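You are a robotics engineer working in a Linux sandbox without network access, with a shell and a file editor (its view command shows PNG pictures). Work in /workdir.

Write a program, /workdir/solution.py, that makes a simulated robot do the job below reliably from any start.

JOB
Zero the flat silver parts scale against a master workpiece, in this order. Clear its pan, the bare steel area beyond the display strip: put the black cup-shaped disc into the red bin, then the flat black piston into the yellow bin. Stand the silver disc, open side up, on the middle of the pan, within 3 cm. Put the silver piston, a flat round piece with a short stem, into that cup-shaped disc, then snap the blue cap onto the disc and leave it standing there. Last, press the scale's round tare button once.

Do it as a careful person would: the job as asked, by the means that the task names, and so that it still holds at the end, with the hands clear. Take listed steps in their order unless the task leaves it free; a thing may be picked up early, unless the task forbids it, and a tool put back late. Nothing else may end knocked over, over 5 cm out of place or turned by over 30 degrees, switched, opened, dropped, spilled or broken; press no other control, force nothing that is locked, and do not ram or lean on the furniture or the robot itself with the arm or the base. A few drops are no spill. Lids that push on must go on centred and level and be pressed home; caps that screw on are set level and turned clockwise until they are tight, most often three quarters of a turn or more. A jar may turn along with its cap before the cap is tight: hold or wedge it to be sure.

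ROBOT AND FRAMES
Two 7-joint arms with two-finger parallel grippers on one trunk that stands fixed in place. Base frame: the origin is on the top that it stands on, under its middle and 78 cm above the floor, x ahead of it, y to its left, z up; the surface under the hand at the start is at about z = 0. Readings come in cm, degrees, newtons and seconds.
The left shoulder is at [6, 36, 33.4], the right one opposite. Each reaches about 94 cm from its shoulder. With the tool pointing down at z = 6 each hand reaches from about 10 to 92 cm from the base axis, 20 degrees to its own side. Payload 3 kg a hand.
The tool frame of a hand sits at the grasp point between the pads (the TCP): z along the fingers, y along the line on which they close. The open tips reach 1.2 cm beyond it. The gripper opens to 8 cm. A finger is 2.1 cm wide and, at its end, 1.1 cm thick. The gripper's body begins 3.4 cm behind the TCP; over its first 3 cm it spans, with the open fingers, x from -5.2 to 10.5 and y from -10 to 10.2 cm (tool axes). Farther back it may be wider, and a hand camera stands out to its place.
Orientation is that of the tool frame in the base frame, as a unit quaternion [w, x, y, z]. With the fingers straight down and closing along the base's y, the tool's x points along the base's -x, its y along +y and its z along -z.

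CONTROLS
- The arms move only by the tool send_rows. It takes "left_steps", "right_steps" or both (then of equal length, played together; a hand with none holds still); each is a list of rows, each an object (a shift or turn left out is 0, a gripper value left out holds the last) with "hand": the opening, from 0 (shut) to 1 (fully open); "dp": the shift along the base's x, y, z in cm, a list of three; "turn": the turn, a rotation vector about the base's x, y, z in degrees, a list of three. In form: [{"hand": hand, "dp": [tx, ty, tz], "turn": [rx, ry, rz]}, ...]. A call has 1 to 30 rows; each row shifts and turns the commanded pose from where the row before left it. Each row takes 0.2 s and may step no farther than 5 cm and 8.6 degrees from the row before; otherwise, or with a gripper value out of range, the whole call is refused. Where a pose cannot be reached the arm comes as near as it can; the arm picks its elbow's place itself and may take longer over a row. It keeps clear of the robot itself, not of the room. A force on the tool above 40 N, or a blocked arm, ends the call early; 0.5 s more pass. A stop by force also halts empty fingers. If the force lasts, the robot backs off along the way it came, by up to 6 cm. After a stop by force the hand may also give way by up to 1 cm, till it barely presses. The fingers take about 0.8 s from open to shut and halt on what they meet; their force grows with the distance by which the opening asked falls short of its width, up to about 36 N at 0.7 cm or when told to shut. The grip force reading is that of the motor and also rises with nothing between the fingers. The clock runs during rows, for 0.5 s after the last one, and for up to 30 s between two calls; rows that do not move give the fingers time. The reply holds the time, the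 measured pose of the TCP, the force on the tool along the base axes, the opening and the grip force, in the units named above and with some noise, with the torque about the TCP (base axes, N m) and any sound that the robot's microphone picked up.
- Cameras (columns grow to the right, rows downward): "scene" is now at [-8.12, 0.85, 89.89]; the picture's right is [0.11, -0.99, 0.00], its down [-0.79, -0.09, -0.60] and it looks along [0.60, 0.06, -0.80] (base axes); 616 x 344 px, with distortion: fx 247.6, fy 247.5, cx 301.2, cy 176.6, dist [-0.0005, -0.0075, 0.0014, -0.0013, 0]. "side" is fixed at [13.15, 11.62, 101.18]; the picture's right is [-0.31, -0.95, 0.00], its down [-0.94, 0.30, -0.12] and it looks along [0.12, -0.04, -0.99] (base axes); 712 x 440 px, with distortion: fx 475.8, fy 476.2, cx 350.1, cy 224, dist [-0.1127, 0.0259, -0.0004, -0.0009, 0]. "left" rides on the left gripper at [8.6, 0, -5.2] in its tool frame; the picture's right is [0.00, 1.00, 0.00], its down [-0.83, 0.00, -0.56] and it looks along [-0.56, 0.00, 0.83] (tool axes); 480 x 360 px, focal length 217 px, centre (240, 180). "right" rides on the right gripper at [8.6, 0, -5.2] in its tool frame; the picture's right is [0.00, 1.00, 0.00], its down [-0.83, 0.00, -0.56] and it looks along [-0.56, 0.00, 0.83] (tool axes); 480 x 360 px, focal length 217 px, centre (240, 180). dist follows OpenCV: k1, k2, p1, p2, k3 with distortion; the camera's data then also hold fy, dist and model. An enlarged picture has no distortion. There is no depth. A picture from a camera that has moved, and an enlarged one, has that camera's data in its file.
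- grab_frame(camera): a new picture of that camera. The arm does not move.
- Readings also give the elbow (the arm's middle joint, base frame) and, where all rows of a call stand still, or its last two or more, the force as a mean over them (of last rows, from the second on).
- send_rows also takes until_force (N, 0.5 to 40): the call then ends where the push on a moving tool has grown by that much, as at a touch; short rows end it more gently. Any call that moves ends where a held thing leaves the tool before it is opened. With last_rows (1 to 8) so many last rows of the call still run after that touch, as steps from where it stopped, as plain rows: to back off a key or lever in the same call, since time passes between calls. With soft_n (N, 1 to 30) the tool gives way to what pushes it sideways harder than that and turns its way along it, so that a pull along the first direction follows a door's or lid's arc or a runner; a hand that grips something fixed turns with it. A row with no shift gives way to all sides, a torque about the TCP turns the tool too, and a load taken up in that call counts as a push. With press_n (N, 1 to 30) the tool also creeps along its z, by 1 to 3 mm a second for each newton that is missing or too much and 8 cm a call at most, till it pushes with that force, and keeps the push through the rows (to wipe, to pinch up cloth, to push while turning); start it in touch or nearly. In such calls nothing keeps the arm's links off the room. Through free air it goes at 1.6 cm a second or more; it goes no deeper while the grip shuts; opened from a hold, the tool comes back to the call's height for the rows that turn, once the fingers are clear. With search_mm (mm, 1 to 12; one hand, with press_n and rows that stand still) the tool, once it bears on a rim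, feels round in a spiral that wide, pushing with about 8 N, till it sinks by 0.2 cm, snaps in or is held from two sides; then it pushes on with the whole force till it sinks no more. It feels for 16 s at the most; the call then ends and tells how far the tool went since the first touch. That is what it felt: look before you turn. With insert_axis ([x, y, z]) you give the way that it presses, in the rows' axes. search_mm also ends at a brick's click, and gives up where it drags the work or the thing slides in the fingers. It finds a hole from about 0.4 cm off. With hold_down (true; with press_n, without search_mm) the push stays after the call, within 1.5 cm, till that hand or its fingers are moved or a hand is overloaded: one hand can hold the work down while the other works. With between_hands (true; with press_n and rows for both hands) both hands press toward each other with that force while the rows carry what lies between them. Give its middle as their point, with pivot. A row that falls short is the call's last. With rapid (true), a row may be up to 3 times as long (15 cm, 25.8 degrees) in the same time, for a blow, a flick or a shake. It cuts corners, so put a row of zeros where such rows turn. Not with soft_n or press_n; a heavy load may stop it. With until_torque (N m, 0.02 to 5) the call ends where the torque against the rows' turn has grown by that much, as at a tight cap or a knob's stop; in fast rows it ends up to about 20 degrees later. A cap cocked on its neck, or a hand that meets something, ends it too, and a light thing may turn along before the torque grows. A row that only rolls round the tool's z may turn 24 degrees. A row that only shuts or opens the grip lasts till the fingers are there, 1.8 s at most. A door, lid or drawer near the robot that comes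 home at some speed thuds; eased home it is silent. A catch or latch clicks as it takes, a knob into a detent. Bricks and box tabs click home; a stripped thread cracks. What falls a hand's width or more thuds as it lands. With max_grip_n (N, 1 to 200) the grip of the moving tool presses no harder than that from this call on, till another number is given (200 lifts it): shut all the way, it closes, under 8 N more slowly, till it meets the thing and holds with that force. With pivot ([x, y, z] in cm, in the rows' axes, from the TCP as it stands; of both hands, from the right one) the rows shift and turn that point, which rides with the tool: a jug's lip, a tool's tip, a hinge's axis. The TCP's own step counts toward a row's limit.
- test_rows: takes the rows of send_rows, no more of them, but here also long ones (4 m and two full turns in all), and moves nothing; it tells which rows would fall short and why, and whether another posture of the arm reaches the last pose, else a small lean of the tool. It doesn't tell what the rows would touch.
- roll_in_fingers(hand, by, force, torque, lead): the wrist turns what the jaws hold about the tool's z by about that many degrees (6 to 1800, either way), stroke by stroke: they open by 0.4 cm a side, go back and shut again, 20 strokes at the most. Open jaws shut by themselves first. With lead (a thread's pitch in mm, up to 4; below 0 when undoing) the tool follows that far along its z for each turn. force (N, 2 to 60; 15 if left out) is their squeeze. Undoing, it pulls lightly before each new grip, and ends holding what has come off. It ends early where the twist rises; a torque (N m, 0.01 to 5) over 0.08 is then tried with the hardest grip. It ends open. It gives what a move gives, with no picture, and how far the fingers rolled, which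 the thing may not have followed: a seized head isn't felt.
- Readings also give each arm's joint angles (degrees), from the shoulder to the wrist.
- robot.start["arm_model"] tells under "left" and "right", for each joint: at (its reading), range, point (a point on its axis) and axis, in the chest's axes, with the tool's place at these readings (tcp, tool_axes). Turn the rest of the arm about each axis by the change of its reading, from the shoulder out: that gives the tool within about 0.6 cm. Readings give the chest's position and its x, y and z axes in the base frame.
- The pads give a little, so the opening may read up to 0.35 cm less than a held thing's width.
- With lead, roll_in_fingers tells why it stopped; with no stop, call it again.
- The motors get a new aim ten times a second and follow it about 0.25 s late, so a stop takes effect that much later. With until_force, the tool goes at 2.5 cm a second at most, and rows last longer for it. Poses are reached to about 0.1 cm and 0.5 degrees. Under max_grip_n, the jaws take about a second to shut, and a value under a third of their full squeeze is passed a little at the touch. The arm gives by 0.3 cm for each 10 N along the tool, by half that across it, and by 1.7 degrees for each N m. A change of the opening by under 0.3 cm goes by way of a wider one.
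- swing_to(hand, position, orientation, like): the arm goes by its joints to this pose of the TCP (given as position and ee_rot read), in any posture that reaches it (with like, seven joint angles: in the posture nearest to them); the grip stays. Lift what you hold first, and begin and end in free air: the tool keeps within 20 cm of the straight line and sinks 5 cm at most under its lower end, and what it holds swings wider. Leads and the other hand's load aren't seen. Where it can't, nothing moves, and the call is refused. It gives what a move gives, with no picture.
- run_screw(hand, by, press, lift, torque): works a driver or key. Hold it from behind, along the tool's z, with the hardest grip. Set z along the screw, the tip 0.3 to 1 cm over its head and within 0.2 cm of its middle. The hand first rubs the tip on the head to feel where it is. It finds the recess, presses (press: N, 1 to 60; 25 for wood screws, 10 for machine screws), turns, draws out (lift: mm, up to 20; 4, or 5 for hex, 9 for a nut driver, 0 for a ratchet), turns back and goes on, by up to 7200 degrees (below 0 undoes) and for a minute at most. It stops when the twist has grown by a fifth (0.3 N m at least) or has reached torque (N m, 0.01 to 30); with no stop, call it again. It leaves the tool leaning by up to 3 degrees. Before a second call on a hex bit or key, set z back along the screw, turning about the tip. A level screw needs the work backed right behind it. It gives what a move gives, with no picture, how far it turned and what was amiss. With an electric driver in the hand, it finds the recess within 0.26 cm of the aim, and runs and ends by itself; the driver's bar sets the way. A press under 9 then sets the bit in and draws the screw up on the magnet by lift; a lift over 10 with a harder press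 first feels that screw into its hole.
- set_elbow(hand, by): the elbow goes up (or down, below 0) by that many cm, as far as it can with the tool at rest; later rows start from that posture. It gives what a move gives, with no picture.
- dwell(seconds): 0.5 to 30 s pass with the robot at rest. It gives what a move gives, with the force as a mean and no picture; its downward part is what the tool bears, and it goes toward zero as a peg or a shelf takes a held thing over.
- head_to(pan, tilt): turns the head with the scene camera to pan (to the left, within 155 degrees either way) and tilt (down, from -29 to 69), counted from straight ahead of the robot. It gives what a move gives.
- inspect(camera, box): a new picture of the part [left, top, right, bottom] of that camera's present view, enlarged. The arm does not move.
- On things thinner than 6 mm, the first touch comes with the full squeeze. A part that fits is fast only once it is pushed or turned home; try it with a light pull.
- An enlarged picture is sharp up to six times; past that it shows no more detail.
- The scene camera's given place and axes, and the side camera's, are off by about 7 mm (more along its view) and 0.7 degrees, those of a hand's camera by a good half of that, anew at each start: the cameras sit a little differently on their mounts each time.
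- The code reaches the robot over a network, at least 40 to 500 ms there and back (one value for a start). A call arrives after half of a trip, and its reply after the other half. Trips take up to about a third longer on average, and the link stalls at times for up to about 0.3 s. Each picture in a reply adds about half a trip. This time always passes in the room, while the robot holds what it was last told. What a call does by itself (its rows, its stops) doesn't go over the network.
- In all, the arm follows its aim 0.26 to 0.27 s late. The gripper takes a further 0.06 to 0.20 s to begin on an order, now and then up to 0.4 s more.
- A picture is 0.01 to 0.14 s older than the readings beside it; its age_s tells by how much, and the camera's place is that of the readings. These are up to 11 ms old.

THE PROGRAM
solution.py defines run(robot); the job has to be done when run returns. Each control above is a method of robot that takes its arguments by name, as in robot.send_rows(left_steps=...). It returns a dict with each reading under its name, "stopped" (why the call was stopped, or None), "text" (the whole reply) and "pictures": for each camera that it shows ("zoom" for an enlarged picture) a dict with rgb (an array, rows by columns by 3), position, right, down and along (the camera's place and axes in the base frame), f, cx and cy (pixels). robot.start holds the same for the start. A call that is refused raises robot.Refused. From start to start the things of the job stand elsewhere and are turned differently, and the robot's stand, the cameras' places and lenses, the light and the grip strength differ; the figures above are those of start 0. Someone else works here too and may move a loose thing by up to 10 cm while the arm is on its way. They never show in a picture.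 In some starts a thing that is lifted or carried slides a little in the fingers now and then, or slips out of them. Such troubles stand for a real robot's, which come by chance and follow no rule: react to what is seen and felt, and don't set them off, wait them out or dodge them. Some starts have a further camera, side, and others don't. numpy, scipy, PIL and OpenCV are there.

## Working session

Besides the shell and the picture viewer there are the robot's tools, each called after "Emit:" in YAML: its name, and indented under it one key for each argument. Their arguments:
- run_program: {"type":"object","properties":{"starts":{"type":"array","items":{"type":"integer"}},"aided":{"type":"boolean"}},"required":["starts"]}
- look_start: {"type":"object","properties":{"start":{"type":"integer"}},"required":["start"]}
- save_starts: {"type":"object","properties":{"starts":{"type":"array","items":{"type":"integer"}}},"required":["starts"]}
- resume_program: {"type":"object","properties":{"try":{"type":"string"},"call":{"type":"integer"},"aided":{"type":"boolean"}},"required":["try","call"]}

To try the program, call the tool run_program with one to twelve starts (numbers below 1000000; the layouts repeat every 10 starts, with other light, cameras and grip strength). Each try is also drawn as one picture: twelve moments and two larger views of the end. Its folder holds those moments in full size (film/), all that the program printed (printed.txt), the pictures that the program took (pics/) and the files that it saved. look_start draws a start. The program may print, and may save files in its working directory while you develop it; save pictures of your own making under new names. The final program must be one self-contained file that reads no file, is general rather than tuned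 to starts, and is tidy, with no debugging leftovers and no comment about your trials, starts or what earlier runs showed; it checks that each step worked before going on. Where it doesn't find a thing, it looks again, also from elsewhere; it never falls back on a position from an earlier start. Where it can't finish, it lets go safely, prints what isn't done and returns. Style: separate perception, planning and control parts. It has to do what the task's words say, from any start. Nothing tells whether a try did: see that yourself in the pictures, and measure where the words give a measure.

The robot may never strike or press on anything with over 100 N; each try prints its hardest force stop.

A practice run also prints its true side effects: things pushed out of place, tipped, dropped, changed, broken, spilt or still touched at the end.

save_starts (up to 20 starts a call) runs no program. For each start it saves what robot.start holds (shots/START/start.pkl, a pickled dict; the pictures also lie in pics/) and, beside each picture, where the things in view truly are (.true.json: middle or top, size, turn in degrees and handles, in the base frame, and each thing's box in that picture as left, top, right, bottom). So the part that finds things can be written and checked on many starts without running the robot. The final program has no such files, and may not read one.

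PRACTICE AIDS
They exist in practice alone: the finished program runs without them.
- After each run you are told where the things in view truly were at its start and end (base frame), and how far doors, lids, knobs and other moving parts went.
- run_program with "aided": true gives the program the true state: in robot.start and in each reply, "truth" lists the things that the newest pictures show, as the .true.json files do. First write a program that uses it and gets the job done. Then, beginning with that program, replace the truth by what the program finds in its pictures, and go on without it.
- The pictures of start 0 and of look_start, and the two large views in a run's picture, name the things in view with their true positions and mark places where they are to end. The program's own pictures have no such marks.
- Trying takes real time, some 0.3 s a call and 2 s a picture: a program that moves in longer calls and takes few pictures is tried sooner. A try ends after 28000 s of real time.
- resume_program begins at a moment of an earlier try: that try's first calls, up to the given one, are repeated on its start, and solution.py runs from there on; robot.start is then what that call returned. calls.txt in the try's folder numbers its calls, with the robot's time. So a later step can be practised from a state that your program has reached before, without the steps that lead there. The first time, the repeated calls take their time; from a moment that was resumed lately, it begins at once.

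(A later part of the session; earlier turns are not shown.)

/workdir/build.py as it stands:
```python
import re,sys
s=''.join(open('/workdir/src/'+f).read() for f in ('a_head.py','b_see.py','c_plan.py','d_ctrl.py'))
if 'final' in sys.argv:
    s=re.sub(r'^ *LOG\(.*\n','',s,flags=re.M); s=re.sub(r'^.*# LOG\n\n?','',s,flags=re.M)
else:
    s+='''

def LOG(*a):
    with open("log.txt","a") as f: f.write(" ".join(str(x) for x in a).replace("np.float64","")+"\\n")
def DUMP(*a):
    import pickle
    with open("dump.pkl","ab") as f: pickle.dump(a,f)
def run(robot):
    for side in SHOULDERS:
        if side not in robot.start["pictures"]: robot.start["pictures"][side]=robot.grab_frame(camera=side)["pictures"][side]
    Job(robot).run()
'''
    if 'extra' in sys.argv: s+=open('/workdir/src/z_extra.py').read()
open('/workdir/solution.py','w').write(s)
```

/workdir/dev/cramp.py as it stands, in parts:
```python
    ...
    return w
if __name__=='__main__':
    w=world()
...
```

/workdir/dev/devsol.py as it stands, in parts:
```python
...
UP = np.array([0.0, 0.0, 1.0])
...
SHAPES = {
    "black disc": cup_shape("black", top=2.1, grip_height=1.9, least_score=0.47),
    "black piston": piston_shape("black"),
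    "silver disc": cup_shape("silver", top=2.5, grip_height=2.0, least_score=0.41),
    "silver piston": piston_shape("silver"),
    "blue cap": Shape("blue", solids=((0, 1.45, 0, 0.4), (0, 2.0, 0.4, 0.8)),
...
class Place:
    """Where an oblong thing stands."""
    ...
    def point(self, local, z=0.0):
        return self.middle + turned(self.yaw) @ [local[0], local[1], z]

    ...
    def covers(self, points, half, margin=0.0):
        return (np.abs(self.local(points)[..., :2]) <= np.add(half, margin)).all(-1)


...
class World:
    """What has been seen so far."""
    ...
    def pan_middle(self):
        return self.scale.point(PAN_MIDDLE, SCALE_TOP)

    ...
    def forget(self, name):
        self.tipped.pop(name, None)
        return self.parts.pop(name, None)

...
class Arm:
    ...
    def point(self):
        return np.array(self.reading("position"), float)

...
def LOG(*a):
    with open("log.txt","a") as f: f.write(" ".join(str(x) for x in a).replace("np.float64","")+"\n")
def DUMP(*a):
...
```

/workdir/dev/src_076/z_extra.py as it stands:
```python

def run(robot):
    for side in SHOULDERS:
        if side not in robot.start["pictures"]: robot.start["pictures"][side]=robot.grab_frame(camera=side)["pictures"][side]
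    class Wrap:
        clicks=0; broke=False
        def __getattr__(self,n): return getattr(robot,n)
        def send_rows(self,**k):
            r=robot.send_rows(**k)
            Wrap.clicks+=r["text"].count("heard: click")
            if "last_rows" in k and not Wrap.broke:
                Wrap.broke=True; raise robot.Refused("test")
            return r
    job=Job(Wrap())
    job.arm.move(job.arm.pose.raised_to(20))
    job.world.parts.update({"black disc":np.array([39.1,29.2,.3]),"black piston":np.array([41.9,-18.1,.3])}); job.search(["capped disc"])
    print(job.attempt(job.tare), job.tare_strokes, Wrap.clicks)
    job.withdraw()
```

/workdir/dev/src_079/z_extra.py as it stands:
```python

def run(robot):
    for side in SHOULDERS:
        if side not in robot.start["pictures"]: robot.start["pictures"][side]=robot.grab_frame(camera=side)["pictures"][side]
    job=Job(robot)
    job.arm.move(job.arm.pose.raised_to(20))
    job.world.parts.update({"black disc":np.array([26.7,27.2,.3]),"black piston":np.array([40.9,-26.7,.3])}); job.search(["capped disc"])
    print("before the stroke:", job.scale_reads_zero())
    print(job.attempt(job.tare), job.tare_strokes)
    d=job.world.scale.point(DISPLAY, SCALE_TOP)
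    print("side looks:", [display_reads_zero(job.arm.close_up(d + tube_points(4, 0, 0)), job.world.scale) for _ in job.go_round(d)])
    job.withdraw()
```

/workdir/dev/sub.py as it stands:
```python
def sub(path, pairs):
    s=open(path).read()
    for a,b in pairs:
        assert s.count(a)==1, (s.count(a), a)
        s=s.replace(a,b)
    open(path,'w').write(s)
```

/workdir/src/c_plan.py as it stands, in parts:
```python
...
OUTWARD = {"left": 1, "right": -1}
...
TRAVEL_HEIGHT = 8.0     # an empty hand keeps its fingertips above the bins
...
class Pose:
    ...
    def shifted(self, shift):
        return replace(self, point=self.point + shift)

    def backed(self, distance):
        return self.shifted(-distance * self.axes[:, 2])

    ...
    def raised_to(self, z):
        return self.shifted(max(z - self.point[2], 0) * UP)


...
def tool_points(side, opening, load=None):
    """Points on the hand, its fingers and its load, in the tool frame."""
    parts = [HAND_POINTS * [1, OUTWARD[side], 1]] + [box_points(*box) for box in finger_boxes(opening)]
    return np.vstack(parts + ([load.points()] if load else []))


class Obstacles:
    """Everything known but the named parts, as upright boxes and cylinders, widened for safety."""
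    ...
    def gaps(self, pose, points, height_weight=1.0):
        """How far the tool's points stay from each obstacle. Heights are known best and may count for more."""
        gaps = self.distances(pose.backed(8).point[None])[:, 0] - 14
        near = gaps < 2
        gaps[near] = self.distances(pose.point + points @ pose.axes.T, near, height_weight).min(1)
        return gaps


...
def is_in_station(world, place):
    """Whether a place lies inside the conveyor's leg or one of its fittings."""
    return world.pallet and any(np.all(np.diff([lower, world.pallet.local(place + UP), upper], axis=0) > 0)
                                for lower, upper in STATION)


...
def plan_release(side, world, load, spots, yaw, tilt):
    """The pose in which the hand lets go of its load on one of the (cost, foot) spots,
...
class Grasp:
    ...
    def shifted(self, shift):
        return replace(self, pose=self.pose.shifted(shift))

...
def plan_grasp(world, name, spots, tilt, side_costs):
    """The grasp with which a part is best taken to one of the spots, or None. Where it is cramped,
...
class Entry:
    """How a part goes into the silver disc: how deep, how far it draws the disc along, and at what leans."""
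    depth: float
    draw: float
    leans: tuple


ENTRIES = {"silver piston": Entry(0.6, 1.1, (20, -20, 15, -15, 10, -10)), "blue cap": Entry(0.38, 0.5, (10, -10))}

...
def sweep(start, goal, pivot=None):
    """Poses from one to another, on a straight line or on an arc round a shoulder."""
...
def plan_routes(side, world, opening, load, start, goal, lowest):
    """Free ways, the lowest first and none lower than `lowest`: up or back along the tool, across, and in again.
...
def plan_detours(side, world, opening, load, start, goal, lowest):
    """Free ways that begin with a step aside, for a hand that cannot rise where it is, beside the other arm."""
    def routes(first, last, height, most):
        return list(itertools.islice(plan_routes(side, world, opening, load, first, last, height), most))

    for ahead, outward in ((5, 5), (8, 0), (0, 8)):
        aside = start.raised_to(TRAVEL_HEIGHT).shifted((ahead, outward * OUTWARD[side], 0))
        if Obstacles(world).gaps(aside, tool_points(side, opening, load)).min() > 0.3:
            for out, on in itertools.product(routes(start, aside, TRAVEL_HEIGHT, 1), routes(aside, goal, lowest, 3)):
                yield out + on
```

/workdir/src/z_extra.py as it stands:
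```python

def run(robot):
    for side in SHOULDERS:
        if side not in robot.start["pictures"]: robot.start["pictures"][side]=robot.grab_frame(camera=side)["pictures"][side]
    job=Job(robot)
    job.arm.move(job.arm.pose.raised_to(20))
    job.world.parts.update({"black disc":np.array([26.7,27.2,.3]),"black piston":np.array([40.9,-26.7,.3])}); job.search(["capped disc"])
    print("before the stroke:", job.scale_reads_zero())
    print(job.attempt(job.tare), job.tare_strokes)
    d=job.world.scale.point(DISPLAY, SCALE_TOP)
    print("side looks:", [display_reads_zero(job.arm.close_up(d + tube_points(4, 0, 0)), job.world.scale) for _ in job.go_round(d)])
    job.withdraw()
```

```bash
cd /workdir && python - <<'EOF'
exec(open('dev/sub.py').read())
sub('src/c_plan.py', [('''    """Free ways that begin with a step aside, for a hand that cannot rise where it is, beside the other arm."""
    def routes(first, last, height, most):
        return list(itertools.islice(plan_routes(side, world, opening, load, first, last, height), most))

    for ahead, outward in ((5, 5), (8, 0), (0, 8)):
        aside = start.raised_to(TRAVEL_HEIGHT).shifted((ahead, outward * OUTWARD[side], 0))
        if Obstacles(world).gaps(aside, tool_points(side, opening, load)).min() > 0.3:
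''','''    """Free ways for a hand that is hemmed in. They begin a little up and then back along the tool,
    or with a step aside."""
    def routes(first, last, height, most):
        return list(itertools.islice(plan_routes(side, world, opening, load, first, last, height), most))

    def room(poses):
        return min(obstacles.gaps(pose, tool).min() for pose in poses)

    obstacles, tool = Obstacles(world), tool_points(side, opening, load)
    risen = [start.shifted(rise * UP) for rise in (0.5, 1.0, 1.5, 2.0, 3.0)]
    out = max((sweep(start, pose) + sweep(pose, pose.backed(3)) for pose in risen), key=room)
    if room(out) > min(room([start]) - 0.2, 0.2):
        yield from (out + on for on in routes(out[-1], goal, lowest, 3))
    for ahead, outward in ((5, 5), (8, 0), (0, 8)):
        aside = start.raised_to(TRAVEL_HEIGHT).shifted((ahead, outward * OUTWARD[side], 0))
        if room([aside]) > 0.3:
''')])
EOF
python build.py && cp solution.py dev/devsol.py && cd dev && cat > cramp2.py <<'EOF'
import numpy as np, itertools, sys, multiprocessing as mp
import devsol as S
from dataclasses import replace
S.LOG=lambda *a:None
LAY=[((31.5,10.2),(59.5,9.8),(39.5,31,-84),(49.5,-13.6,88),(48,10.4)),((26.5,-.5),(54.5,9.8),(30.3,30.7,11),(35.9,-24,-4),(39.4,4.1)),
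((21.5,-4.8),(49.5,4.8),(28.5,18.9,-75),(39.5,-29.2,172),(35.5,-1.4)),((19,6.1),(49.5,9.8),(26.4,27,-171),(40.6,-28.5,78),(36.9,4.2)),
((21.5,5.5),(49.5,4.8),(32.3,23,-165),(38.4,-29,-23),(35.9,7.1)),((26.5,-2.8),(54.5,4.8),(29,24.2,-152),(37.3,-34.8,-7),(39.3,8.5)),
((30,6.1),(49.5,9.8),(38.2,29.2,-23),(41.5,-18.4,107),(40.5,10)),((34.9,1.1),(59.5,4.8),(38.3,28,21),(47.9,-24.4,166),(47.3,9.6)),
((21.5,-7.9),(49.5,4.8),(23.7,18.7,-157),(27.2,-35.9,-140),(39.8,.6)),((26.5,-7.9),(54.5,-.2),(32.4,23.5,101),(37.8,-38.9,180),(44.6,.3))]
def trial(a):
    seed,mode=a; r=np.random.default_rng(seed); k=6 if mode=='six' else r.integers(10); sc,pa,rb,yb,pi=LAY[k]
    w=S.World(); w.scale=S.Place(sc[0]+r.normal(0,.15),sc[1]+r.normal(0,.15),r.normal(0,.7)); w.pallet=S.Place(pa[0]+r.normal(0,.35),pa[1]+r.normal(0,.35),0)
    w.bins={'red':S.Place(*rb),'yellow':S.Place(*yb)}; w.parts={'silver disc':w.pan_middle()}
    name='silver piston' if mode=='six' or r.random()<.5 else 'blue cap'
    base=np.r_[pi,0.] if name=='silver piston' else np.array([sc[0]+10.5,sc[1]-12.05,0])
    ang=r.uniform(0,6.283); foot=base+(0 if mode=='six' else r.uniform(2,10)*np.array([np.cos(ang),np.sin(ang),0]))
    rad=S.SHAPES[name].radius
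    if w.scale.covers(foot,S.SCALE_HALF,rad+.1) or any(b.covers(foot,S.BIN_HALF,rad+.1) for b in w.bins.values()) or S.is_in_station(w,foot): return 'skip',None
    w.parts[name]=foot; spots=[(0.,w.parts['silver disc']+2.5*S.UP)]
    g=S.plan_grasp(w,name,spots,0,{'right':0,'left':3})
    info=(seed,k,name,foot.round(1).tolist(),round(foot[0]-pa[0],1))
    if g is None: return 'nograsp',info
    w.forget(name); start=g.pose.shifted([r.normal(0,.03),r.normal(0,.03),r.uniform(0,.2)])
    load=replace(g.load,foot=(foot-start.point)@start.axes*[1,0,1],axis=S.UP@start.axes)
    _,pose=S.plan_release(g.side,w,load,spots,start.yaw,0)
    trip=(g.side,w,load.width-.1,load,start,pose.shifted(1.9*S.UP),min(start.point[2],pose.point[2])+.7)
    if next(S.plan_routes(*trip),None): return 'route',info
    return ('detour' if next(S.plan_detours(*trip),None) else 'stuck'),info+(g.pose.yaw,g.pose.pitch,g.margin)
if __name__=='__main__':
    import collections
    with mp.Pool(6) as p:
        for mode,n in (('six',120),('moved',700)):
            res=p.map(trial,[(s,mode) for s in range(n)])
            print(mode,collections.Counter(x for x,_ in res))
            print('  stuck',[i for x,i in res if x=='stuck'][:8])
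            print('  nograsp, not under pallet',[i[1:] for x,i in res if x=='nograsp' and i[4]<-7][:10])
EOF
nproc; time OMP_NUM_THREADS=1 OPENBLAS_NUM_THREADS=1 python cramp2.py 2>&1 | sed 's/np.float64//g; s/np.int64//g'
```

```text
2
six Counter({'route': 91, 'detour': 29})
  stuck []
  nograsp, not under pallet []
moved Counter({'route': 511, 'skip': 129, 'nograsp': 59, 'detour': 1})
  stuck []
  nograsp, not under pallet [((0), 'silver piston', [51.8, 5.6, 0.0], (-7.7)), ((0), 'blue cap', [48.1, -2.0, 0.0], (-11.4)), ((7), 'silver piston', [51.8, 6.5, 0.0], (-7.7)), ((0), 'blue cap', [49.1, -3.6, 0.0], (-10.4)), ((6), 'blue cap', [40.9, -2.9, 0.0], (-8.6)), ((6), 'silver piston', [41.2, 6.0, 0.0], (-8.3)), ((7), 'silver piston', [52.3, 5.6, 0.0], (-7.2)), ((6), 'silver piston', [41.7, 4.7, 0.0], (-7.8)), ((7), 'silver piston', [52.2, 3.4, 0.0], (-7.3)), ((0), 'blue cap', [45.8, -2.7, 0.0], (-13.7))]
real	1m26.720s
user	2m45.038s
sys	0m5.011s
```

```bash
cd /workdir && ls && ls dev && python build.py final && python dev/lint.py solution.py; wc -l solution.py; grep -n "LOG" solution.py | head
```

```text
build.py
dev
pics
runs
shots
solution.py
src
start0
all_scene.png
all_side.png
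base.py
cal5.pkl
cramp.py
cramp2.py
devsol.py
ends_052.png
extra_displace.py
extra_prev.py
final_028.py
final_046.py
final_075.py
final_076.py
final_079.py
geo.py
hand.py
kin.py
ld.py
lint.py
m.png
m2.png
mont.py
near.sh
ov.py
pic.py
prof.py
ratios.py
reach2.py
reachsim.py
rect.py
scores.py
sol_049.py
src_031
src_037
src_039
src_041
src_045
src_046
src_048
src_052
src_056
src_061
src_066
src_068
src_073
src_075
src_076
src_079
src_before_025
sub.py
summ.py
summ.sh
sv.py
t10.py
t11.py
t12.py
t4.py
t5.py
t6.py
t7.py
t8.py
t9.py
tbin.py
tiplog.sh
tipset.py
tmc.py
tmc2.py
tplan.py
tprobe.py
tri.py
tsee.py
tsee2.py
tsee3.py
twrist.py
z_drop.py
z_extra_entry.py
z_extra_tip.py
z_tip.py
z_tipdata.py
no docstring: ['__init__', 'refine', 'misfits', '__init__', '__init__', 'merit']
1996 solution.py
```

```bash
cd /workdir && cp solution.py dev/final_081.py && cp -r src dev/src_081 && sed -n 1,700p solution.py
```

```text
"""Zero the parts scale against a master workpiece.

The file has four parts: the shapes of the things, perception (pictures in, places out),
planning (places in, hand poses out) and control (the arms and the steps of the job).
Lengths are in cm, angles in degrees, forces in newtons, places in the base frame.
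"""
import itertools
from dataclasses import dataclass, replace

import cv2
import numpy as np
from scipy.optimize import least_squares, minimize
from scipy.signal import correlate
from scipy.spatial.transform import Rotation

UP = np.array([0.0, 0.0, 1.0])


def turned(yaw):
    """The matrix of a turn about the vertical."""
    return Rotation.from_euler("z", yaw, degrees=True).as_matrix()


def flat_distance(a, b):
    return float(np.hypot(a[0] - b[0], a[1] - b[1]))


# ======================================================================================
# Shapes
# ======================================================================================

def circle(radius, centre=(0, 0)):
    angle = np.linspace(0, 2 * np.pi, 120, endpoint=False)
    return np.column_stack([np.cos(angle), np.sin(angle)]) * radius + centre


def oblong(half, corner=0.0, centre=(0, 0)):
    """Evenly spaced points round a rectangle with rounded corners."""
    arc = circle(corner + 1e-3)
    knots = arc + np.sign(np.roll(arc, -1, 0) + arc) * (np.array(half) - corner)
    knots = np.vstack([knots, knots[:1]])
    length = np.r_[0, np.cumsum(np.linalg.norm(np.diff(knots, axis=0), axis=1))]
    along = np.arange(0, length[-1], 0.05)
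    return np.column_stack([np.interp(along, length, knots[:, k]) for k in (0, 1)]) + centre


def box_points(lower, upper, spacing=1.2):
    """Points on the faces of a box."""
    ticks = [np.linspace(a, b, int(np.ceil((b - a) / spacing)) + 1) for a, b in zip(lower, upper)]
    points = np.array(list(itertools.product(*ticks)))
    return points[(np.isclose(points, lower) | np.isclose(points, upper)).any(1)]


def tube_points(radius, bottom, top):
    """Points on the wall of an upright tube."""
    return np.array([(x, y, z) for x, y in circle(radius)[::6]
                     for z in np.linspace(bottom, top, int(np.ceil((top - bottom) / 1.2)) + 1)])


@dataclass(frozen=True)
class Shape:
    """A round thing, measured from the middle of its foot."""
    colour: str
    solids: tuple               # tubes: inner radius, outer radius, bottom, top
    edges: tuple                # circular edges that show from near by: radius, height
    face: tuple                 # a circle on its upper face: radius, height
    marks: tuple = ()           # circular edges that show from afar: radius, height, weight
    underside: tuple = ()       # circular edges that show once it has tipped
    flanks: bool = False        # whether the straight outlines of its tubes count as edges
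    waist: float = 0.0          # the height at which it is widest
    grip_width: float = 0.0
    grip_height: float = 0.0
    tip_height: float = 0.0     # no corner of a finger that takes it goes lower
    usual_lean: float = 20.0    # of the fingers that take it, at most
    least_score: float = 0.47   # of a fit that counts as a sighting

    @property
    def radius(self):
        return max(solid[1] for solid in self.solids)

    @property
    def height(self):
        return max(solid[3] for solid in self.solids)

    @property
    def tipped(self):
        """The shape as it shows when it lies any way up; from afar it is no more than a lump."""
        lump = tuple((share * self.radius, 0.8 * self.radius, 0.14) for share in np.linspace(0.7, 1.15, 10))
        return replace(self, edges=self.edges + self.underside, flanks=True, marks=lump)

    def hull(self, foot, margin=0.0):
        """Points round the thing as it stands there."""
        return foot + tube_points(self.radius + margin, 0, self.height)

    def waist_height(self, axis):
        """How high the middle of its waist is when it lies with its axis this way."""
        return max(radius * np.hypot(*axis[:2]) + (self.waist - z) * axis[2]
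                   for _, radius, *heights in self.solids for z in heights)

    def lying_foot(self, place, axis):
        """Its foot when it lies at this place with its axis this way."""
        return place + self.waist_height(axis) * UP - self.waist * axis


def cup_shape(colour, top, grip_height, least_score):
    return Shape(colour, solids=((0, 2.0, 0, 0.5), (1.5, 2.0, 0, top)),
                 edges=((1.935, top), (1.56, top), (1.995, top - 0.07), (1.5, top - 0.07), (0.4, 0.5)),
                 face=(1.75, top), marks=((1.97, top, 0.55), (1.53, top, 0.45)), underside=((1.935, 0), (1.995, 0.07)),
                 waist=top / 2, grip_width=4.0, grip_height=grip_height, tip_height=0.7, least_score=least_score)


def piston_shape(colour):
    return Shape(colour, solids=((0, 1.43, 0, 0.6), (0, 1.48, 0.26, 0.34), (0, 0.4, 0, 1.55)),
                 edges=((1.365, 0.6), (1.425, 0.535), (1.425, 0.385), (1.47, 0.26), (1.42, 0.07),
                        (0.335, 1.55), (0.4, 1.49)),
                 face=(0.95, 0.6), marks=((1.41, 0.55, 0.75), (0.38, 1.55, 0.25)), underside=((1.365, 0),),
                 waist=0.3, grip_width=0.8, grip_height=1.97, tip_height=0.77, least_score=0.4)


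SHAPES = {
    "black disc": cup_shape("black", top=2.1, grip_height=1.9, least_score=0.47),
    "black piston": piston_shape("black"),
    "silver disc": cup_shape("silver", top=2.5, grip_height=2.0, least_score=0.41),
    "silver piston": piston_shape("silver"),
    "blue cap": Shape("blue", solids=((0, 1.45, 0, 0.4), (0, 2.0, 0.4, 0.8)),
                      edges=((1.935, 0.8), (1.995, 0.735), (2.0, 0.48), (0.45, 0.8)),
                      face=(1.2, 0.8), marks=((1.98, 0.75, 1.0),), underside=((1.39, 0), (1.45, 0.06), (1.935, 0.4)),
                      waist=0.6, grip_width=4.0, grip_height=1.55, tip_height=0.25, usual_lean=10),
    "capped disc": Shape("blue", solids=((0, 2.0, 0, 2.9),),
                         edges=((1.935, 2.9), (1.995, 2.835), (2.0, 2.58), (0.45, 2.9)),
                         face=(1.2, 2.9), marks=((1.98, 2.85, 1.0),), underside=((1.935, 0), (1.995, 0.07)),
                         waist=1.45, grip_width=4.0, grip_height=2.0, tip_height=0.7),
    "tare button": Shape("black", solids=((0, 0.9, 0, 0.25),), edges=((0.9, 0.2), (0.9, 0.02)), face=(0.75, 0.25),
                         marks=((0.9, 0.15, 1.0),)),
}
# The silver disc with the silver piston down on its floor; the edges are the piston's.
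SEATED_PISTON = Shape("silver", solids=((1.5, 2.0, 0, 2.5), (0, 1.43, 0, 1.1), (0, 0.4, 0, 2.05)),
                      edges=((1.365, 1.1), (1.425, 1.035), (0.335, 2.05), (0.4, 1.99)), face=(0.3, 2.05),
                      least_score=0.4)
BORE_RADIUS = 1.5
CAP_SEAT = 2.1      # the height of the cap's foot over the disc's when it is on

SCALE_HALF, SCALE_TOP, SCALE_CORNER = (8.35, 7.85), 1.8, 1.7
PAN_MIDDLE, TARE_BUTTON, DISPLAY = (1.8, 0.0), (-6.2, -5.2), (-6.15, 0.0)   # in the scale's frame
DISPLAY_HALF = (1.25, 3.0)
BIN_HALF, BIN_TOP, BIN_LOW_END, BIN_SLOPE_START, BIN_FLOOR = (7.5, 5.0), 5.0, 3.0, 2.3, 0.3
PALLET_HALF, PALLET_TOP, PALLET_HOLE, PALLET_HOLE_RADIUS = (5.75, 9.25), 15.2, (3.15, 6.35), 2.15

CAMERA_PLACE = np.array([8.6, 0.0, -5.2])       # of a hand's camera, in the tool frame
CAMERA_AXES = ((0, 1, 0), (-0.8275, 0, -0.5615), (-0.5615, 0, 0.8275))      # right, down, along
FINGER_TIP = 1.2
PALM = ((-3.2, -10.2, -3.5), (3.2, 10.2, -3.4))


def finger_boxes(opening):
    """Lower and upper corners of the boxes that hold the two fingers, in the tool frame."""
    boxes = []
    for side in (-1, 1):
        for thickness, back, front in ((1.25, -0.9, FINGER_TIP), (2.0, -2.0, -0.7), (2.8, -3.4, -1.8)):
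            y = sorted((side * opening / 2, side * (opening / 2 + thickness)))
            boxes.append(((-1.05, y[0], back), (1.05, y[1], front)))
    return boxes


@dataclass(frozen=True)
class Place:
    """Where an oblong thing stands."""
    x: float
    y: float
    yaw: float

    @property
    def middle(self):
        return np.array([self.x, self.y, 0.0])

    def point(self, local, z=0.0):
        return self.middle + turned(self.yaw) @ [local[0], local[1], z]

    def local(self, points):
        return (points - self.middle) @ turned(self.yaw)

    def covers(self, points, half, margin=0.0):
        return (np.abs(self.local(points)[..., :2]) <= np.add(half, margin)).all(-1)


# ======================================================================================
# Perception
# ======================================================================================

class View:
    """A picture without distortion, with its camera. `mount` corrects the camera's given pose
    (shift and rotation vector in its own axes); `hidden` are point sets whose hulls block the view."""

    def __init__(self, picture, mount=np.zeros(6), hidden=()):
        self.picture = picture
        self.rgb = picture["rgb"]
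        u, _, vt = np.linalg.svd(np.column_stack([picture[k] for k in ("right", "down", "along")]))
        self.origin = picture["position"] + u @ vt @ mount[:3]
        self.axes = u @ vt @ Rotation.from_rotvec(mount[3:]).as_matrix()
        self.focal = picture["f"]
        self.centre = np.array([picture["cx"], picture["cy"]]) - 0.5
        self.mount, self.hidden = mount, hidden
        self._clear = None

    def behind(self, screens):
        """The same view with more of it hidden."""
        return View(self.picture, self.mount, [*self.hidden, *screens])

    def coarsened(self, point, pixels_per_cm):
        """The same view with no more than so many pixels to the cm at a point."""
        factor = min(pixels_per_cm / self.pixels_per_cm(point), 1)
        rgb = cv2.resize(self.rgb, None, fx=factor, fy=factor, interpolation=cv2.INTER_AREA)
        lens = {key: factor * self.picture[key] for key in ("f", "cx", "cy")}
        return View({**self.picture, **lens, "rgb": rgb}, self.mount, self.hidden)

    def project(self, points):
        local = np.tensordot(np.asarray(points, float) - self.origin, self.axes, 1)
        return self.centre + self.focal * local[..., :2] / np.maximum(local[..., 2:], 0.1)

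    def pixels_per_cm(self, point):
        return self.focal / np.linalg.norm(point - self.origin)

    def clear(self):
        """Zero where the picture is hidden, else one."""
        if self._clear is None:
            self._clear = np.ones(self.rgb.shape[:2], np.float32)
            for corners in self.hidden:
                hull = cv2.convexHull(self.project(corners).round().astype(np.int32))
                cv2.fillConvexPoly(self._clear, hull, 0)
            self._clear = cv2.erode(self._clear, np.ones((5, 5)), borderValue=0)
        return self._clear

    def sample(self, image, points):
        pixels = np.atleast_2d(self.project(points)).astype(np.float32)
        values = cv2.remap(image, pixels[..., 0], pixels[..., 1], cv2.INTER_LINEAR)
        return values.reshape(np.shape(points)[:-1] + image.shape[2:])

    def sees(self, points):
        return self.sample(self.clear(), points) > 0.99


class Grid:
    """A level raster; its rows run along x and its columns along y."""

    def __init__(self, centre, half, step):
        self.step = step
        self.x, self.y = (np.arange(c - h, c + h + step / 2, step)
                          for c, h in zip(centre, np.broadcast_to(half, 2)))

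    def points(self, z=0.0):
        return np.stack(np.broadcast_arrays(self.x[:, None], self.y[None], z), -1)

    def peak(self, scores):
        i, j = np.unravel_index(np.argmax(scores), scores.shape)
        return float(scores[i, j]), self.x[i], self.y[j]


def edge_field(image, blur):
    """Per pixel, the edge's strength (saturating at one) along twice the angle of its normal."""
    smooth = cv2.GaussianBlur(np.sqrt(image.astype(np.float32) + 4), (0, 0), blur)
    across = cv2.Sobel(smooth, cv2.CV_32F, 1, 0, scale=blur / 8)
    down = cv2.Sobel(smooth, cv2.CV_32F, 0, 1, scale=blur / 8)
    aa, dd, ad = (across ** 2).sum(-1), (down ** 2).sum(-1), (across * down).sum(-1)
    strength = np.sqrt(aa + dd)
    return np.dstack([aa - dd, 2 * ad]) / (strength * (strength + 0.25) + 1e-6)[..., None]


def level_edges(views, grid, z):
    """The edge field that the views show on the level z; sharper views count for more."""
    points = grid.points(z)
    total, weight = np.zeros(points.shape[:2] + (2,), np.float32), np.zeros(points.shape[:2], np.float32)
    for view in views:
        seen = cv2.erode(view.sees(points).astype(np.float32), np.ones((5, 5))) * view.focal ** 2
        if seen.any():
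            rows, columns = (np.flatnonzero(seen.any(axis)) for axis in (1, 0))
            part = np.s_[max(rows[0] - 2, 0):rows[-1] + 3, max(columns[0] - 2, 0):columns[-1] + 3]
            shrink = view.pixels_per_cm(points[rows[len(rows) // 2], columns[len(columns) // 2]]) * grid.step
            image = cv2.GaussianBlur(view.rgb, (0, 0), shrink / 2) if shrink > 1.3 else view.rgb
            total[part] += edge_field(view.sample(image, points[part]), 0.9) * seen[part][..., None]
            weight += seen
    return total / np.maximum(weight, 1)[..., None]


def outline_match(field, grid, outlines, yaw=0.0):
    """For each cell, how well the weighted closed outlines fit the edge field when centred there."""
    reach = int(max(np.linalg.norm(line, axis=1).max() for line, _ in outlines) / grid.step) + 2
    kernel = np.zeros((2 * reach + 1, 2 * reach + 1), np.complex64)
    for line, weight in outlines:
        cells = line @ turned(yaw)[:2, :2].T / grid.step + reach
        tangent = (np.roll(cells, -1, 0) - np.roll(cells, 1, 0)) @ [1j, 1]
        np.add.at(kernel, tuple(cells.round().astype(int).T), -(tangent / abs(tangent)) ** 2 * weight / len(line))
    return correlate(field[..., 0] + 1j * field[..., 1], kernel, "same", "fft").real


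def best_place(grid, yaws, scores_at):
    """The place with the best score of all the yaws, and that score."""
    (score, x, y), yaw = max((grid.peak(scores_at(yaw)), yaw) for yaw in yaws)
    return Place(x, y, yaw), score


def descend(cost, start, steps, tolerance):
    """Minimise a cost by the simplex method."""
    start = np.asarray(start, float)
    simplex = np.vstack([start, start + np.diag(steps)])
    return minimize(cost, start, method="Nelder-Mead",
                    options=dict(initial_simplex=simplex, xatol=tolerance, fatol=np.inf, maxfev=600))


SCALE_OUTLINES = [(oblong(SCALE_HALF, SCALE_CORNER), 0.6), (oblong(DISPLAY_HALF, 0, DISPLAY), 0.25),
                  (circle(SHAPES["tare button"].radius, TARE_BUTTON), 0.15)]


def find_scale(views, centre, reach, yaws=range(-180, 180, 4)):
    """The likeliest place of the scale within `reach` of a centre, and its score."""
    for step in (0.25, 0.1):
        grid = Grid(centre, reach + 12, step)
        field = level_edges(views, grid, SCALE_TOP)
        within = np.hypot(grid.x[:, None] - centre[0], grid.y - centre[1]) <= reach
< truncated lines 319-418 >
...ep),) * 2) - 1)
    return scores


def peaks(grid, scores, least, apart=2.0, most=4):
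    """The best few places of a score map, as (score, x, y)."""
    scores, found = scores.copy(), []
    while len(found) < most and scores.max() > least:
        found.append(grid.peak(cv2.blur(scores, (3, 3))))
        scores[np.hypot(grid.x[:, None] - found[-1][1], grid.y - found[-1][2]) < apart] = -1
    return found


@dataclass(frozen=True)
class Sighting:
    """A round thing as fitted to one picture."""
    foot: np.ndarray
    axis: np.ndarray
    score: float

    @property
    def tilt(self):
        return float(np.degrees(np.arccos(np.clip(self.axis[2], -1, 1))))


def frame_about(axis):
    """A rotation matrix whose third column is the axis."""
    return Rotation.align_vectors([axis], [UP])[0].as_matrix()


def visible_edges(view, shape, foot, frame):
    """Points of the shape's edges, with their tangents, that neither it nor the fingers hide."""
    unit = np.column_stack([circle(1.0), np.zeros(120)])
    points = np.vstack([unit[::1 if radius > 1 else 2] * radius + z * UP for radius, z in shape.edges])
    tangents, eye = np.cross(UP, points), (view.origin - foot) @ frame
    if shape.flanks:
        for (_, outer, bottom, top), side in itertools.product(shape.solids, (-1, 1)):
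            angle = np.arctan2(eye[1], eye[0]) + side * np.arccos(min(outer / np.hypot(*eye[:2]), 1))
            line = [(outer * np.cos(angle), outer * np.sin(angle), z) for z in np.arange(bottom, top, 0.07)]
            points, tangents = np.vstack([points, line]), np.vstack([tangents, [UP] * len(line)])
    sight = eye - points
    sight /= np.linalg.norm(sight, axis=1)[:, None]
    probes = points[:, None] + np.arange(0.15, 4, 0.1)[:, None] * sight[:, None]
    radius, z = np.hypot(probes[..., 0], probes[..., 1]), probes[..., 2]
    shown = view.sees(foot + points @ frame.T)
    for inner, outer, bottom, top in shape.solids:
        shown &= ~((radius > inner + 0.04) & (radius < outer - 0.04) & (z > bottom) & (z < top - 0.04)).any(1)
    return points[shown], tangents[shown]


def edge_pixels(view, points, tangents, foot, frame):
    """Where edge points fall in the picture, and twice the angle of their normals as complex numbers."""
    pixels = view.project(foot + np.stack([points, points + 0.01 * tangents]) @ frame.T)
    normals = -((pixels[1] - pixels[0]) @ [1, 1j]) ** 2
    return pixels[0], normals / (np.abs(normals) + 1e-12)


def rough_places(view, shape, foot, frame, slack, depth):
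    """The best few places within `slack` across the line of sight and `depth` along it, each with its support."""
    ray = foot + shape.face[1] * frame[:, 2] - view.origin
    scale, distance = view.focal / (ray @ view.axes[:, 2]), np.linalg.norm(ray)
    field = edge_field(view.rgb, max(0.025 * scale, 0.8)) @ np.array([1, 1j], np.complex64)
    points, tangents = visible_edges(view, shape, foot, frame)
    rows, columns = (np.arange(n) - n // 2 for n in field.shape)
    within = np.hypot(rows[:, None], columns) < slack * scale
    found, count = [], int(np.ceil(depth / distance / 0.015))
    for stretch in 0.015 * np.arange(-count, count + 1):
        pixels, normals = edge_pixels(view, points, tangents, foot + stretch * ray, frame)
        kernel = np.zeros_like(field)
        np.add.at(kernel, tuple(np.clip(pixels[:, ::-1].round(), 0, np.array(field.shape) - 1).astype(int).T), normals)
        scores = np.where(within, correlate(field, kernel, "same", "fft").real, -np.inf)
        i, j = np.unravel_index(np.argmax(scores), scores.shape)
        across = view.axes[:, :2] @ [columns[j], rows[i]] / scale
        seen = (ray + across) * ray[2] / (ray + across)[2] if depth == 0 else (ray + across) * (1 + stretch)
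        found.append((scores[i, j] - 0.1 * len(points), foot + seen - ray))
    return sorted(found, key=lambda item: -item[0])[:3]


def fit_round(view, shape, foot, axis=UP, slack=1.0, depth=0.0, tilts=()):
    """Fit the shape's edges to a close picture, starting within `slack` of `foot`. Without `depth`
    it keeps its height. It may turn about the axes in `tilts`."""
    foot, frame = np.asarray(foot, float), frame_about(axis)
    ray = foot + shape.face[1] * frame[:, 2] - view.origin
    shifts = frame_about(ray).T * [[1], [1], [0.5 * np.linalg.norm(ray) / shape.radius]] if depth else np.eye(3)[:2]
    tilts = np.array(tilts, float).reshape(-1, 3) / shape.radius
    blurs = (0.024, 0.013)
    fields = [edge_field(view.rgb, max(blur * view.pixels_per_cm(foot), 0.8)) for blur in blurs]

    def refine(start):
        def posed(values):
            axes = Rotation.from_rotvec(values[len(shifts):] @ tilts).as_matrix() @ frame
            return start + values[:len(shifts)] @ shifts + shape.face[1] * (frame - axes)[:, 2], axes

        def misfit(values):
            pixels, normals = edge_pixels(view, points, tangents, *posed(values))
            edges = cv2.remap(field, pixels[None].astype(np.float32), None, cv2.INTER_LINEAR)[0]
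            return -np.mean(edges[:, 0] * normals.real + edges[:, 1] * normals.imag)

        best = np.zeros(len(shifts) + len(tilts))
        for blur, field in zip(blurs, fields):
            points, tangents = visible_edges(view, shape, *posed(best))
            if len(points) < 40:
                return Sighting(foot, axis, 0.0)
            best = descend(misfit, best, np.full(len(best), blur), 0.002).x
        place, axes = posed(best)
        return Sighting(place, axes[:, 2], -misfit(best))

    if len(visible_edges(view, shape, foot, frame)[0]) < 40:
        return Sighting(foot, axis, 0.0)
    starts = rough_places(view, shape, foot, frame, slack, depth)
    return max((refine(start) for _, start in starts), key=lambda seen: seen.score)


def rough_poses(view, shape, place, slack):
    """The best few unlike guesses, as (foot, axis), at how a shape lies within `slack` of a place."""
    coarse, guesses, unlike = view.coarsened(place, 12), [], []
    for tilt in np.radians(np.arange(0, 181, 12)):
        for heading in np.linspace(0, 2 * np.pi, int(30 * np.sin(tilt)) + 1, endpoint=False):
            axis = np.array([np.sin(tilt) * np.cos(heading), np.sin(tilt) * np.sin(heading), np.cos(tilt)])
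            support, foot = rough_places(coarse, shape, shape.lying_foot(place, axis), frame_about(axis), slack, 0)[0]
            guesses.append((support, foot, axis))
    for _, foot, axis in sorted(guesses, key=lambda guess: -guess[0]):
        if len(unlike) < 6 and all(axis @ other < 0.95 for _, other in unlike):
            unlike.append((foot, axis))
    return unlike


def fit_any_way(views, shape, place, slack):
    """Fit a shape that lies near a place, whichever way up, so that it explains most edges in all the views.
    The sighting's foot is the place under its waist, and its score that of the view that shows it least."""
    def fit(view, pixels_per_cm, place, axis):
        foot, tilts = shape.lying_foot(place, axis), frame_about(axis).T[:2]
        seen = fit_round(view.coarsened(foot, pixels_per_cm), shape, foot, axis, slack=0.3, tilts=tilts)
        return replace(seen, foot=np.r_[(seen.foot + shape.waist * seen.axis)[:2], place[2]])

    def edges(view, seen):
        return len(visible_edges(view, shape, shape.lying_foot(seen.foot, seen.axis), frame_about(seen.axis))[0])

    results = []
    for first in views:
        for foot, axis in rough_poses(first, shape, place, slack):
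            seen = Sighting(np.r_[(foot + shape.waist * axis)[:2], place[2]], axis, 0.0)
            for pixels_per_cm in (12, 20, 30):
                seen = fit(first, pixels_per_cm, seen.foot, seen.axis)
            fits = [fit(view, 30, seen.foot, seen.axis) for view in views]
            support = sum((each.score - 0.2) * edges(view, each) for view, each in zip(views, fits))
            results.append((support, replace(seen, score=min(each.score for each in fits))))
    return max(results, key=lambda result: result[0])[1]


def settled(view, shape, sighting, floor):
    """The sighting's foot, slid along the line of sight until it stands on the level `floor`."""
    ray = sighting.foot + shape.face[1] * UP - view.origin
    return sighting.foot + ray * (floor - sighting.foot[2]) / ray[2]


def has_its_colour(view, shape, foot, in_bin):
    """Whether the upper face of the thing there has the shape's colour. Against the shiny pan, black and silver
    cannot be told apart; on the table, silver may mirror something dark."""
    def ring(radius, z):
        return foot + np.column_stack([circle(radius), np.full(120, z)])

    face, around, brightness = ring(*shape.face), ring(shape.radius + 0.9, 0), view.rgb.max(-1)
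    dark = 0.5 if shape.colour == "silver" and not in_bin else 0.68
    if np.median(view.sample(brightness, face)) < dark * np.median(view.sample(brightness, around)):
        colour = "black"
    else:
        colour = "blue" if view.sample(colour_mask(view.rgb, "blue"), face).mean() > 0.7 else "silver"
    return colour == shape.colour or (foot[2] > 0 and shape.colour != "blue")


def fit_mount(looks, height):
    """A hand camera's mount error from looks at one still point of known height.
    Each look is the picture and the point in the camera's axes. Also gives each look's misfit."""
    def misfits(values):
        errors = []
        for picture, seen in looks:
            view = View(picture, values[:6])
            error = (np.r_[values[6:], height] - view.origin) @ view.axes - seen
            errors.append(error @ frame_about(seen) * [1, 1, 0.1])
        return np.array(errors)

    first = View(looks[0][0])
    prior = 0.01 / np.array([0.5, 0.5, 0.5, 0.008, 0.008, 0.008])
    fit = least_squares(lambda values: np.r_[misfits(values).ravel(), values[:6] * prior],
                        np.r_[np.zeros(6), (first.origin + first.axes @ looks[0][1])[:2]],
                        loss="soft_l1", f_scale=0.015, x_scale=[1, 1, 1, 0.05, 0.05, 0.05, 1, 1])
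    return fit.x[:6], np.linalg.norm(misfits(fit.x), axis=1)


def display_reads_zero(view, scale):
    """Whether the display shows two signs of which the first is a ring: '0 g'."""
    grid = Grid(DISPLAY, np.subtract(DISPLAY_HALF, 0.2), 0.025)
    points = grid.points(SCALE_TOP)[::-1, ::-1] @ turned(scale.yaw).T + scale.middle
    grey = view.sample(cv2.cvtColor(view.rgb, cv2.COLOR_RGB2GRAY), points)
    shade = cv2.morphologyEx(cv2.GaussianBlur(grey, (0, 0), 1), cv2.MORPH_BLACKHAT, np.ones((21, 21)))
    _, ink = cv2.threshold(shade, 0, 255, cv2.THRESH_OTSU)
    contours, links = cv2.findContours(ink, cv2.RETR_CCOMP, cv2.CHAIN_APPROX_SIMPLE)
    boxes = [cv2.boundingRect(contour) for contour in contours]
    signs = sorted((box[0], k) for k, box in enumerate(boxes) if links[0, k, 3] < 0 and box[3] * grid.step > 0.8)
    if len(signs) != 2:
        return False
    first = signs[0][1]
    return any(links[0, k, 3] == first and box[3] > 0.55 * boxes[first][3] for k, box in enumerate(boxes))


class World:
    """What has been seen so far."""

    def __init__(self):
        self.scale = None
        self.pallet = None
        self.bins = {}          # colour: Place
        self.parts = {}         # name: its foot or, if it has tipped, the place under its waist
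        self.tipped = {}        # name: axis
        self.unreached = []     # (side, pose) where an arm has fallen short or could not see its work
        self.taken = []         # places where something unseen stands
        self.misleading = []    # camera places from which a fixture wrongly seemed to have moved

    def floor(self, points):
        """The height of what a thing would stand on there."""
        return SCALE_TOP * self.scale.covers(points, SCALE_HALF) + BIN_FLOOR * self.in_bins(points)

    def in_bins(self, points):
        return np.any([place.covers(points, BIN_HALF) for place in self.bins.values()], axis=0)

    def pan_middle(self):
        return self.scale.point(PAN_MIDDLE, SCALE_TOP)

    def parts_at(self, point):
        """The parts that stand on, under or over a point."""
        return [name for name, foot in self.parts.items() if flat_distance(foot, point) < SHAPES[name].radius]

    def screens(self, foot, eye):
        """Point sets round what stands between an eye and the part at this place."""
        things = [SHAPES[name].hull(other) for name, other in self.parts.items() if name not in self.parts_at(foot)]
        things += [bin_hull(place, 16) for place in self.bins.values()
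                   if place.covers(foot, BIN_HALF, 8) and not place.covers(foot, BIN_HALF)]
        if foot[2] < SCALE_TOP / 2:
            things.append(np.array([self.scale.point(p, SCALE_TOP) for p in oblong(SCALE_HALF, SCALE_CORNER)[::10]]))
        toward = (eye - foot) * [1, 1, 0] / flat_distance(eye, foot) ** 2
        things = [points[np.abs((points - foot) @ toward - 0.45) < 0.45] for points in things]
        return [points for points in things if len(points) > 2]

    def fixtures(self):
        return {"scale": self.scale, "conveyor": self.pallet,
                "red bin": self.bins.get("red"), "yellow bin": self.bins.get("yellow")}

    def missing(self):
        return [name for name, place in self.fixtures().items() if place is None]

    def note_fixtures(self, views, centre):
        """Take the scale, the pallet and the bins from a survey, as far as it shows them well."""
        scale, score = find_scale(views, centre, 26)
        if score > (0.55 if self.scale else 0.45):
            self.scale = scale
        if not self.pallet:
            pallet, score = find_pallet(views, (centre[0] + 10, centre[1]), (26, 34))
            self.pallet = pallet if score > 0.36 else None
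        for colour in ("red", "yellow"):
            place, share = find_bin(views[0], colour, centre, (30, 50))
            if share > (0.95 if colour in self.bins else 0.8):
                self.bins[colour] = place

    def follow_bins(self, view):
        """Keep up with the bins in a passing view. Gives the colours of those that have left their place."""
        gone = []
        for colour, old in self.bins.items():
            grid = Grid(old.middle, 9, 0.4)
            there = level_colour(view, grid, colour, (0.0, BIN_LOW_END))[old.covers(grid.points(), BIN_HALF, -1.2)]
            if np.mean(there != 0) > 0.15:
                place, share = find_bin(view, colour, old.middle, 21)
                if share > 0.9 and flat_distance(view.origin, place.middle) < view.origin[2]:
                    self.bins[colour] = place
                elif np.mean(there < 0) > 0.2:
                    gone.append(colour)
        return gone

    def follow_scale(self, view):
        """Keep up with the scale in a passing view; tells whether it seems to have left its place."""
        old = self.scale
        there, score_there = find_scale([view], old.middle, 0.6, [old.yaw])
        _, score = find_scale([view], old.middle, 12, old.yaw + np.arange(-24, 25, 4))
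```

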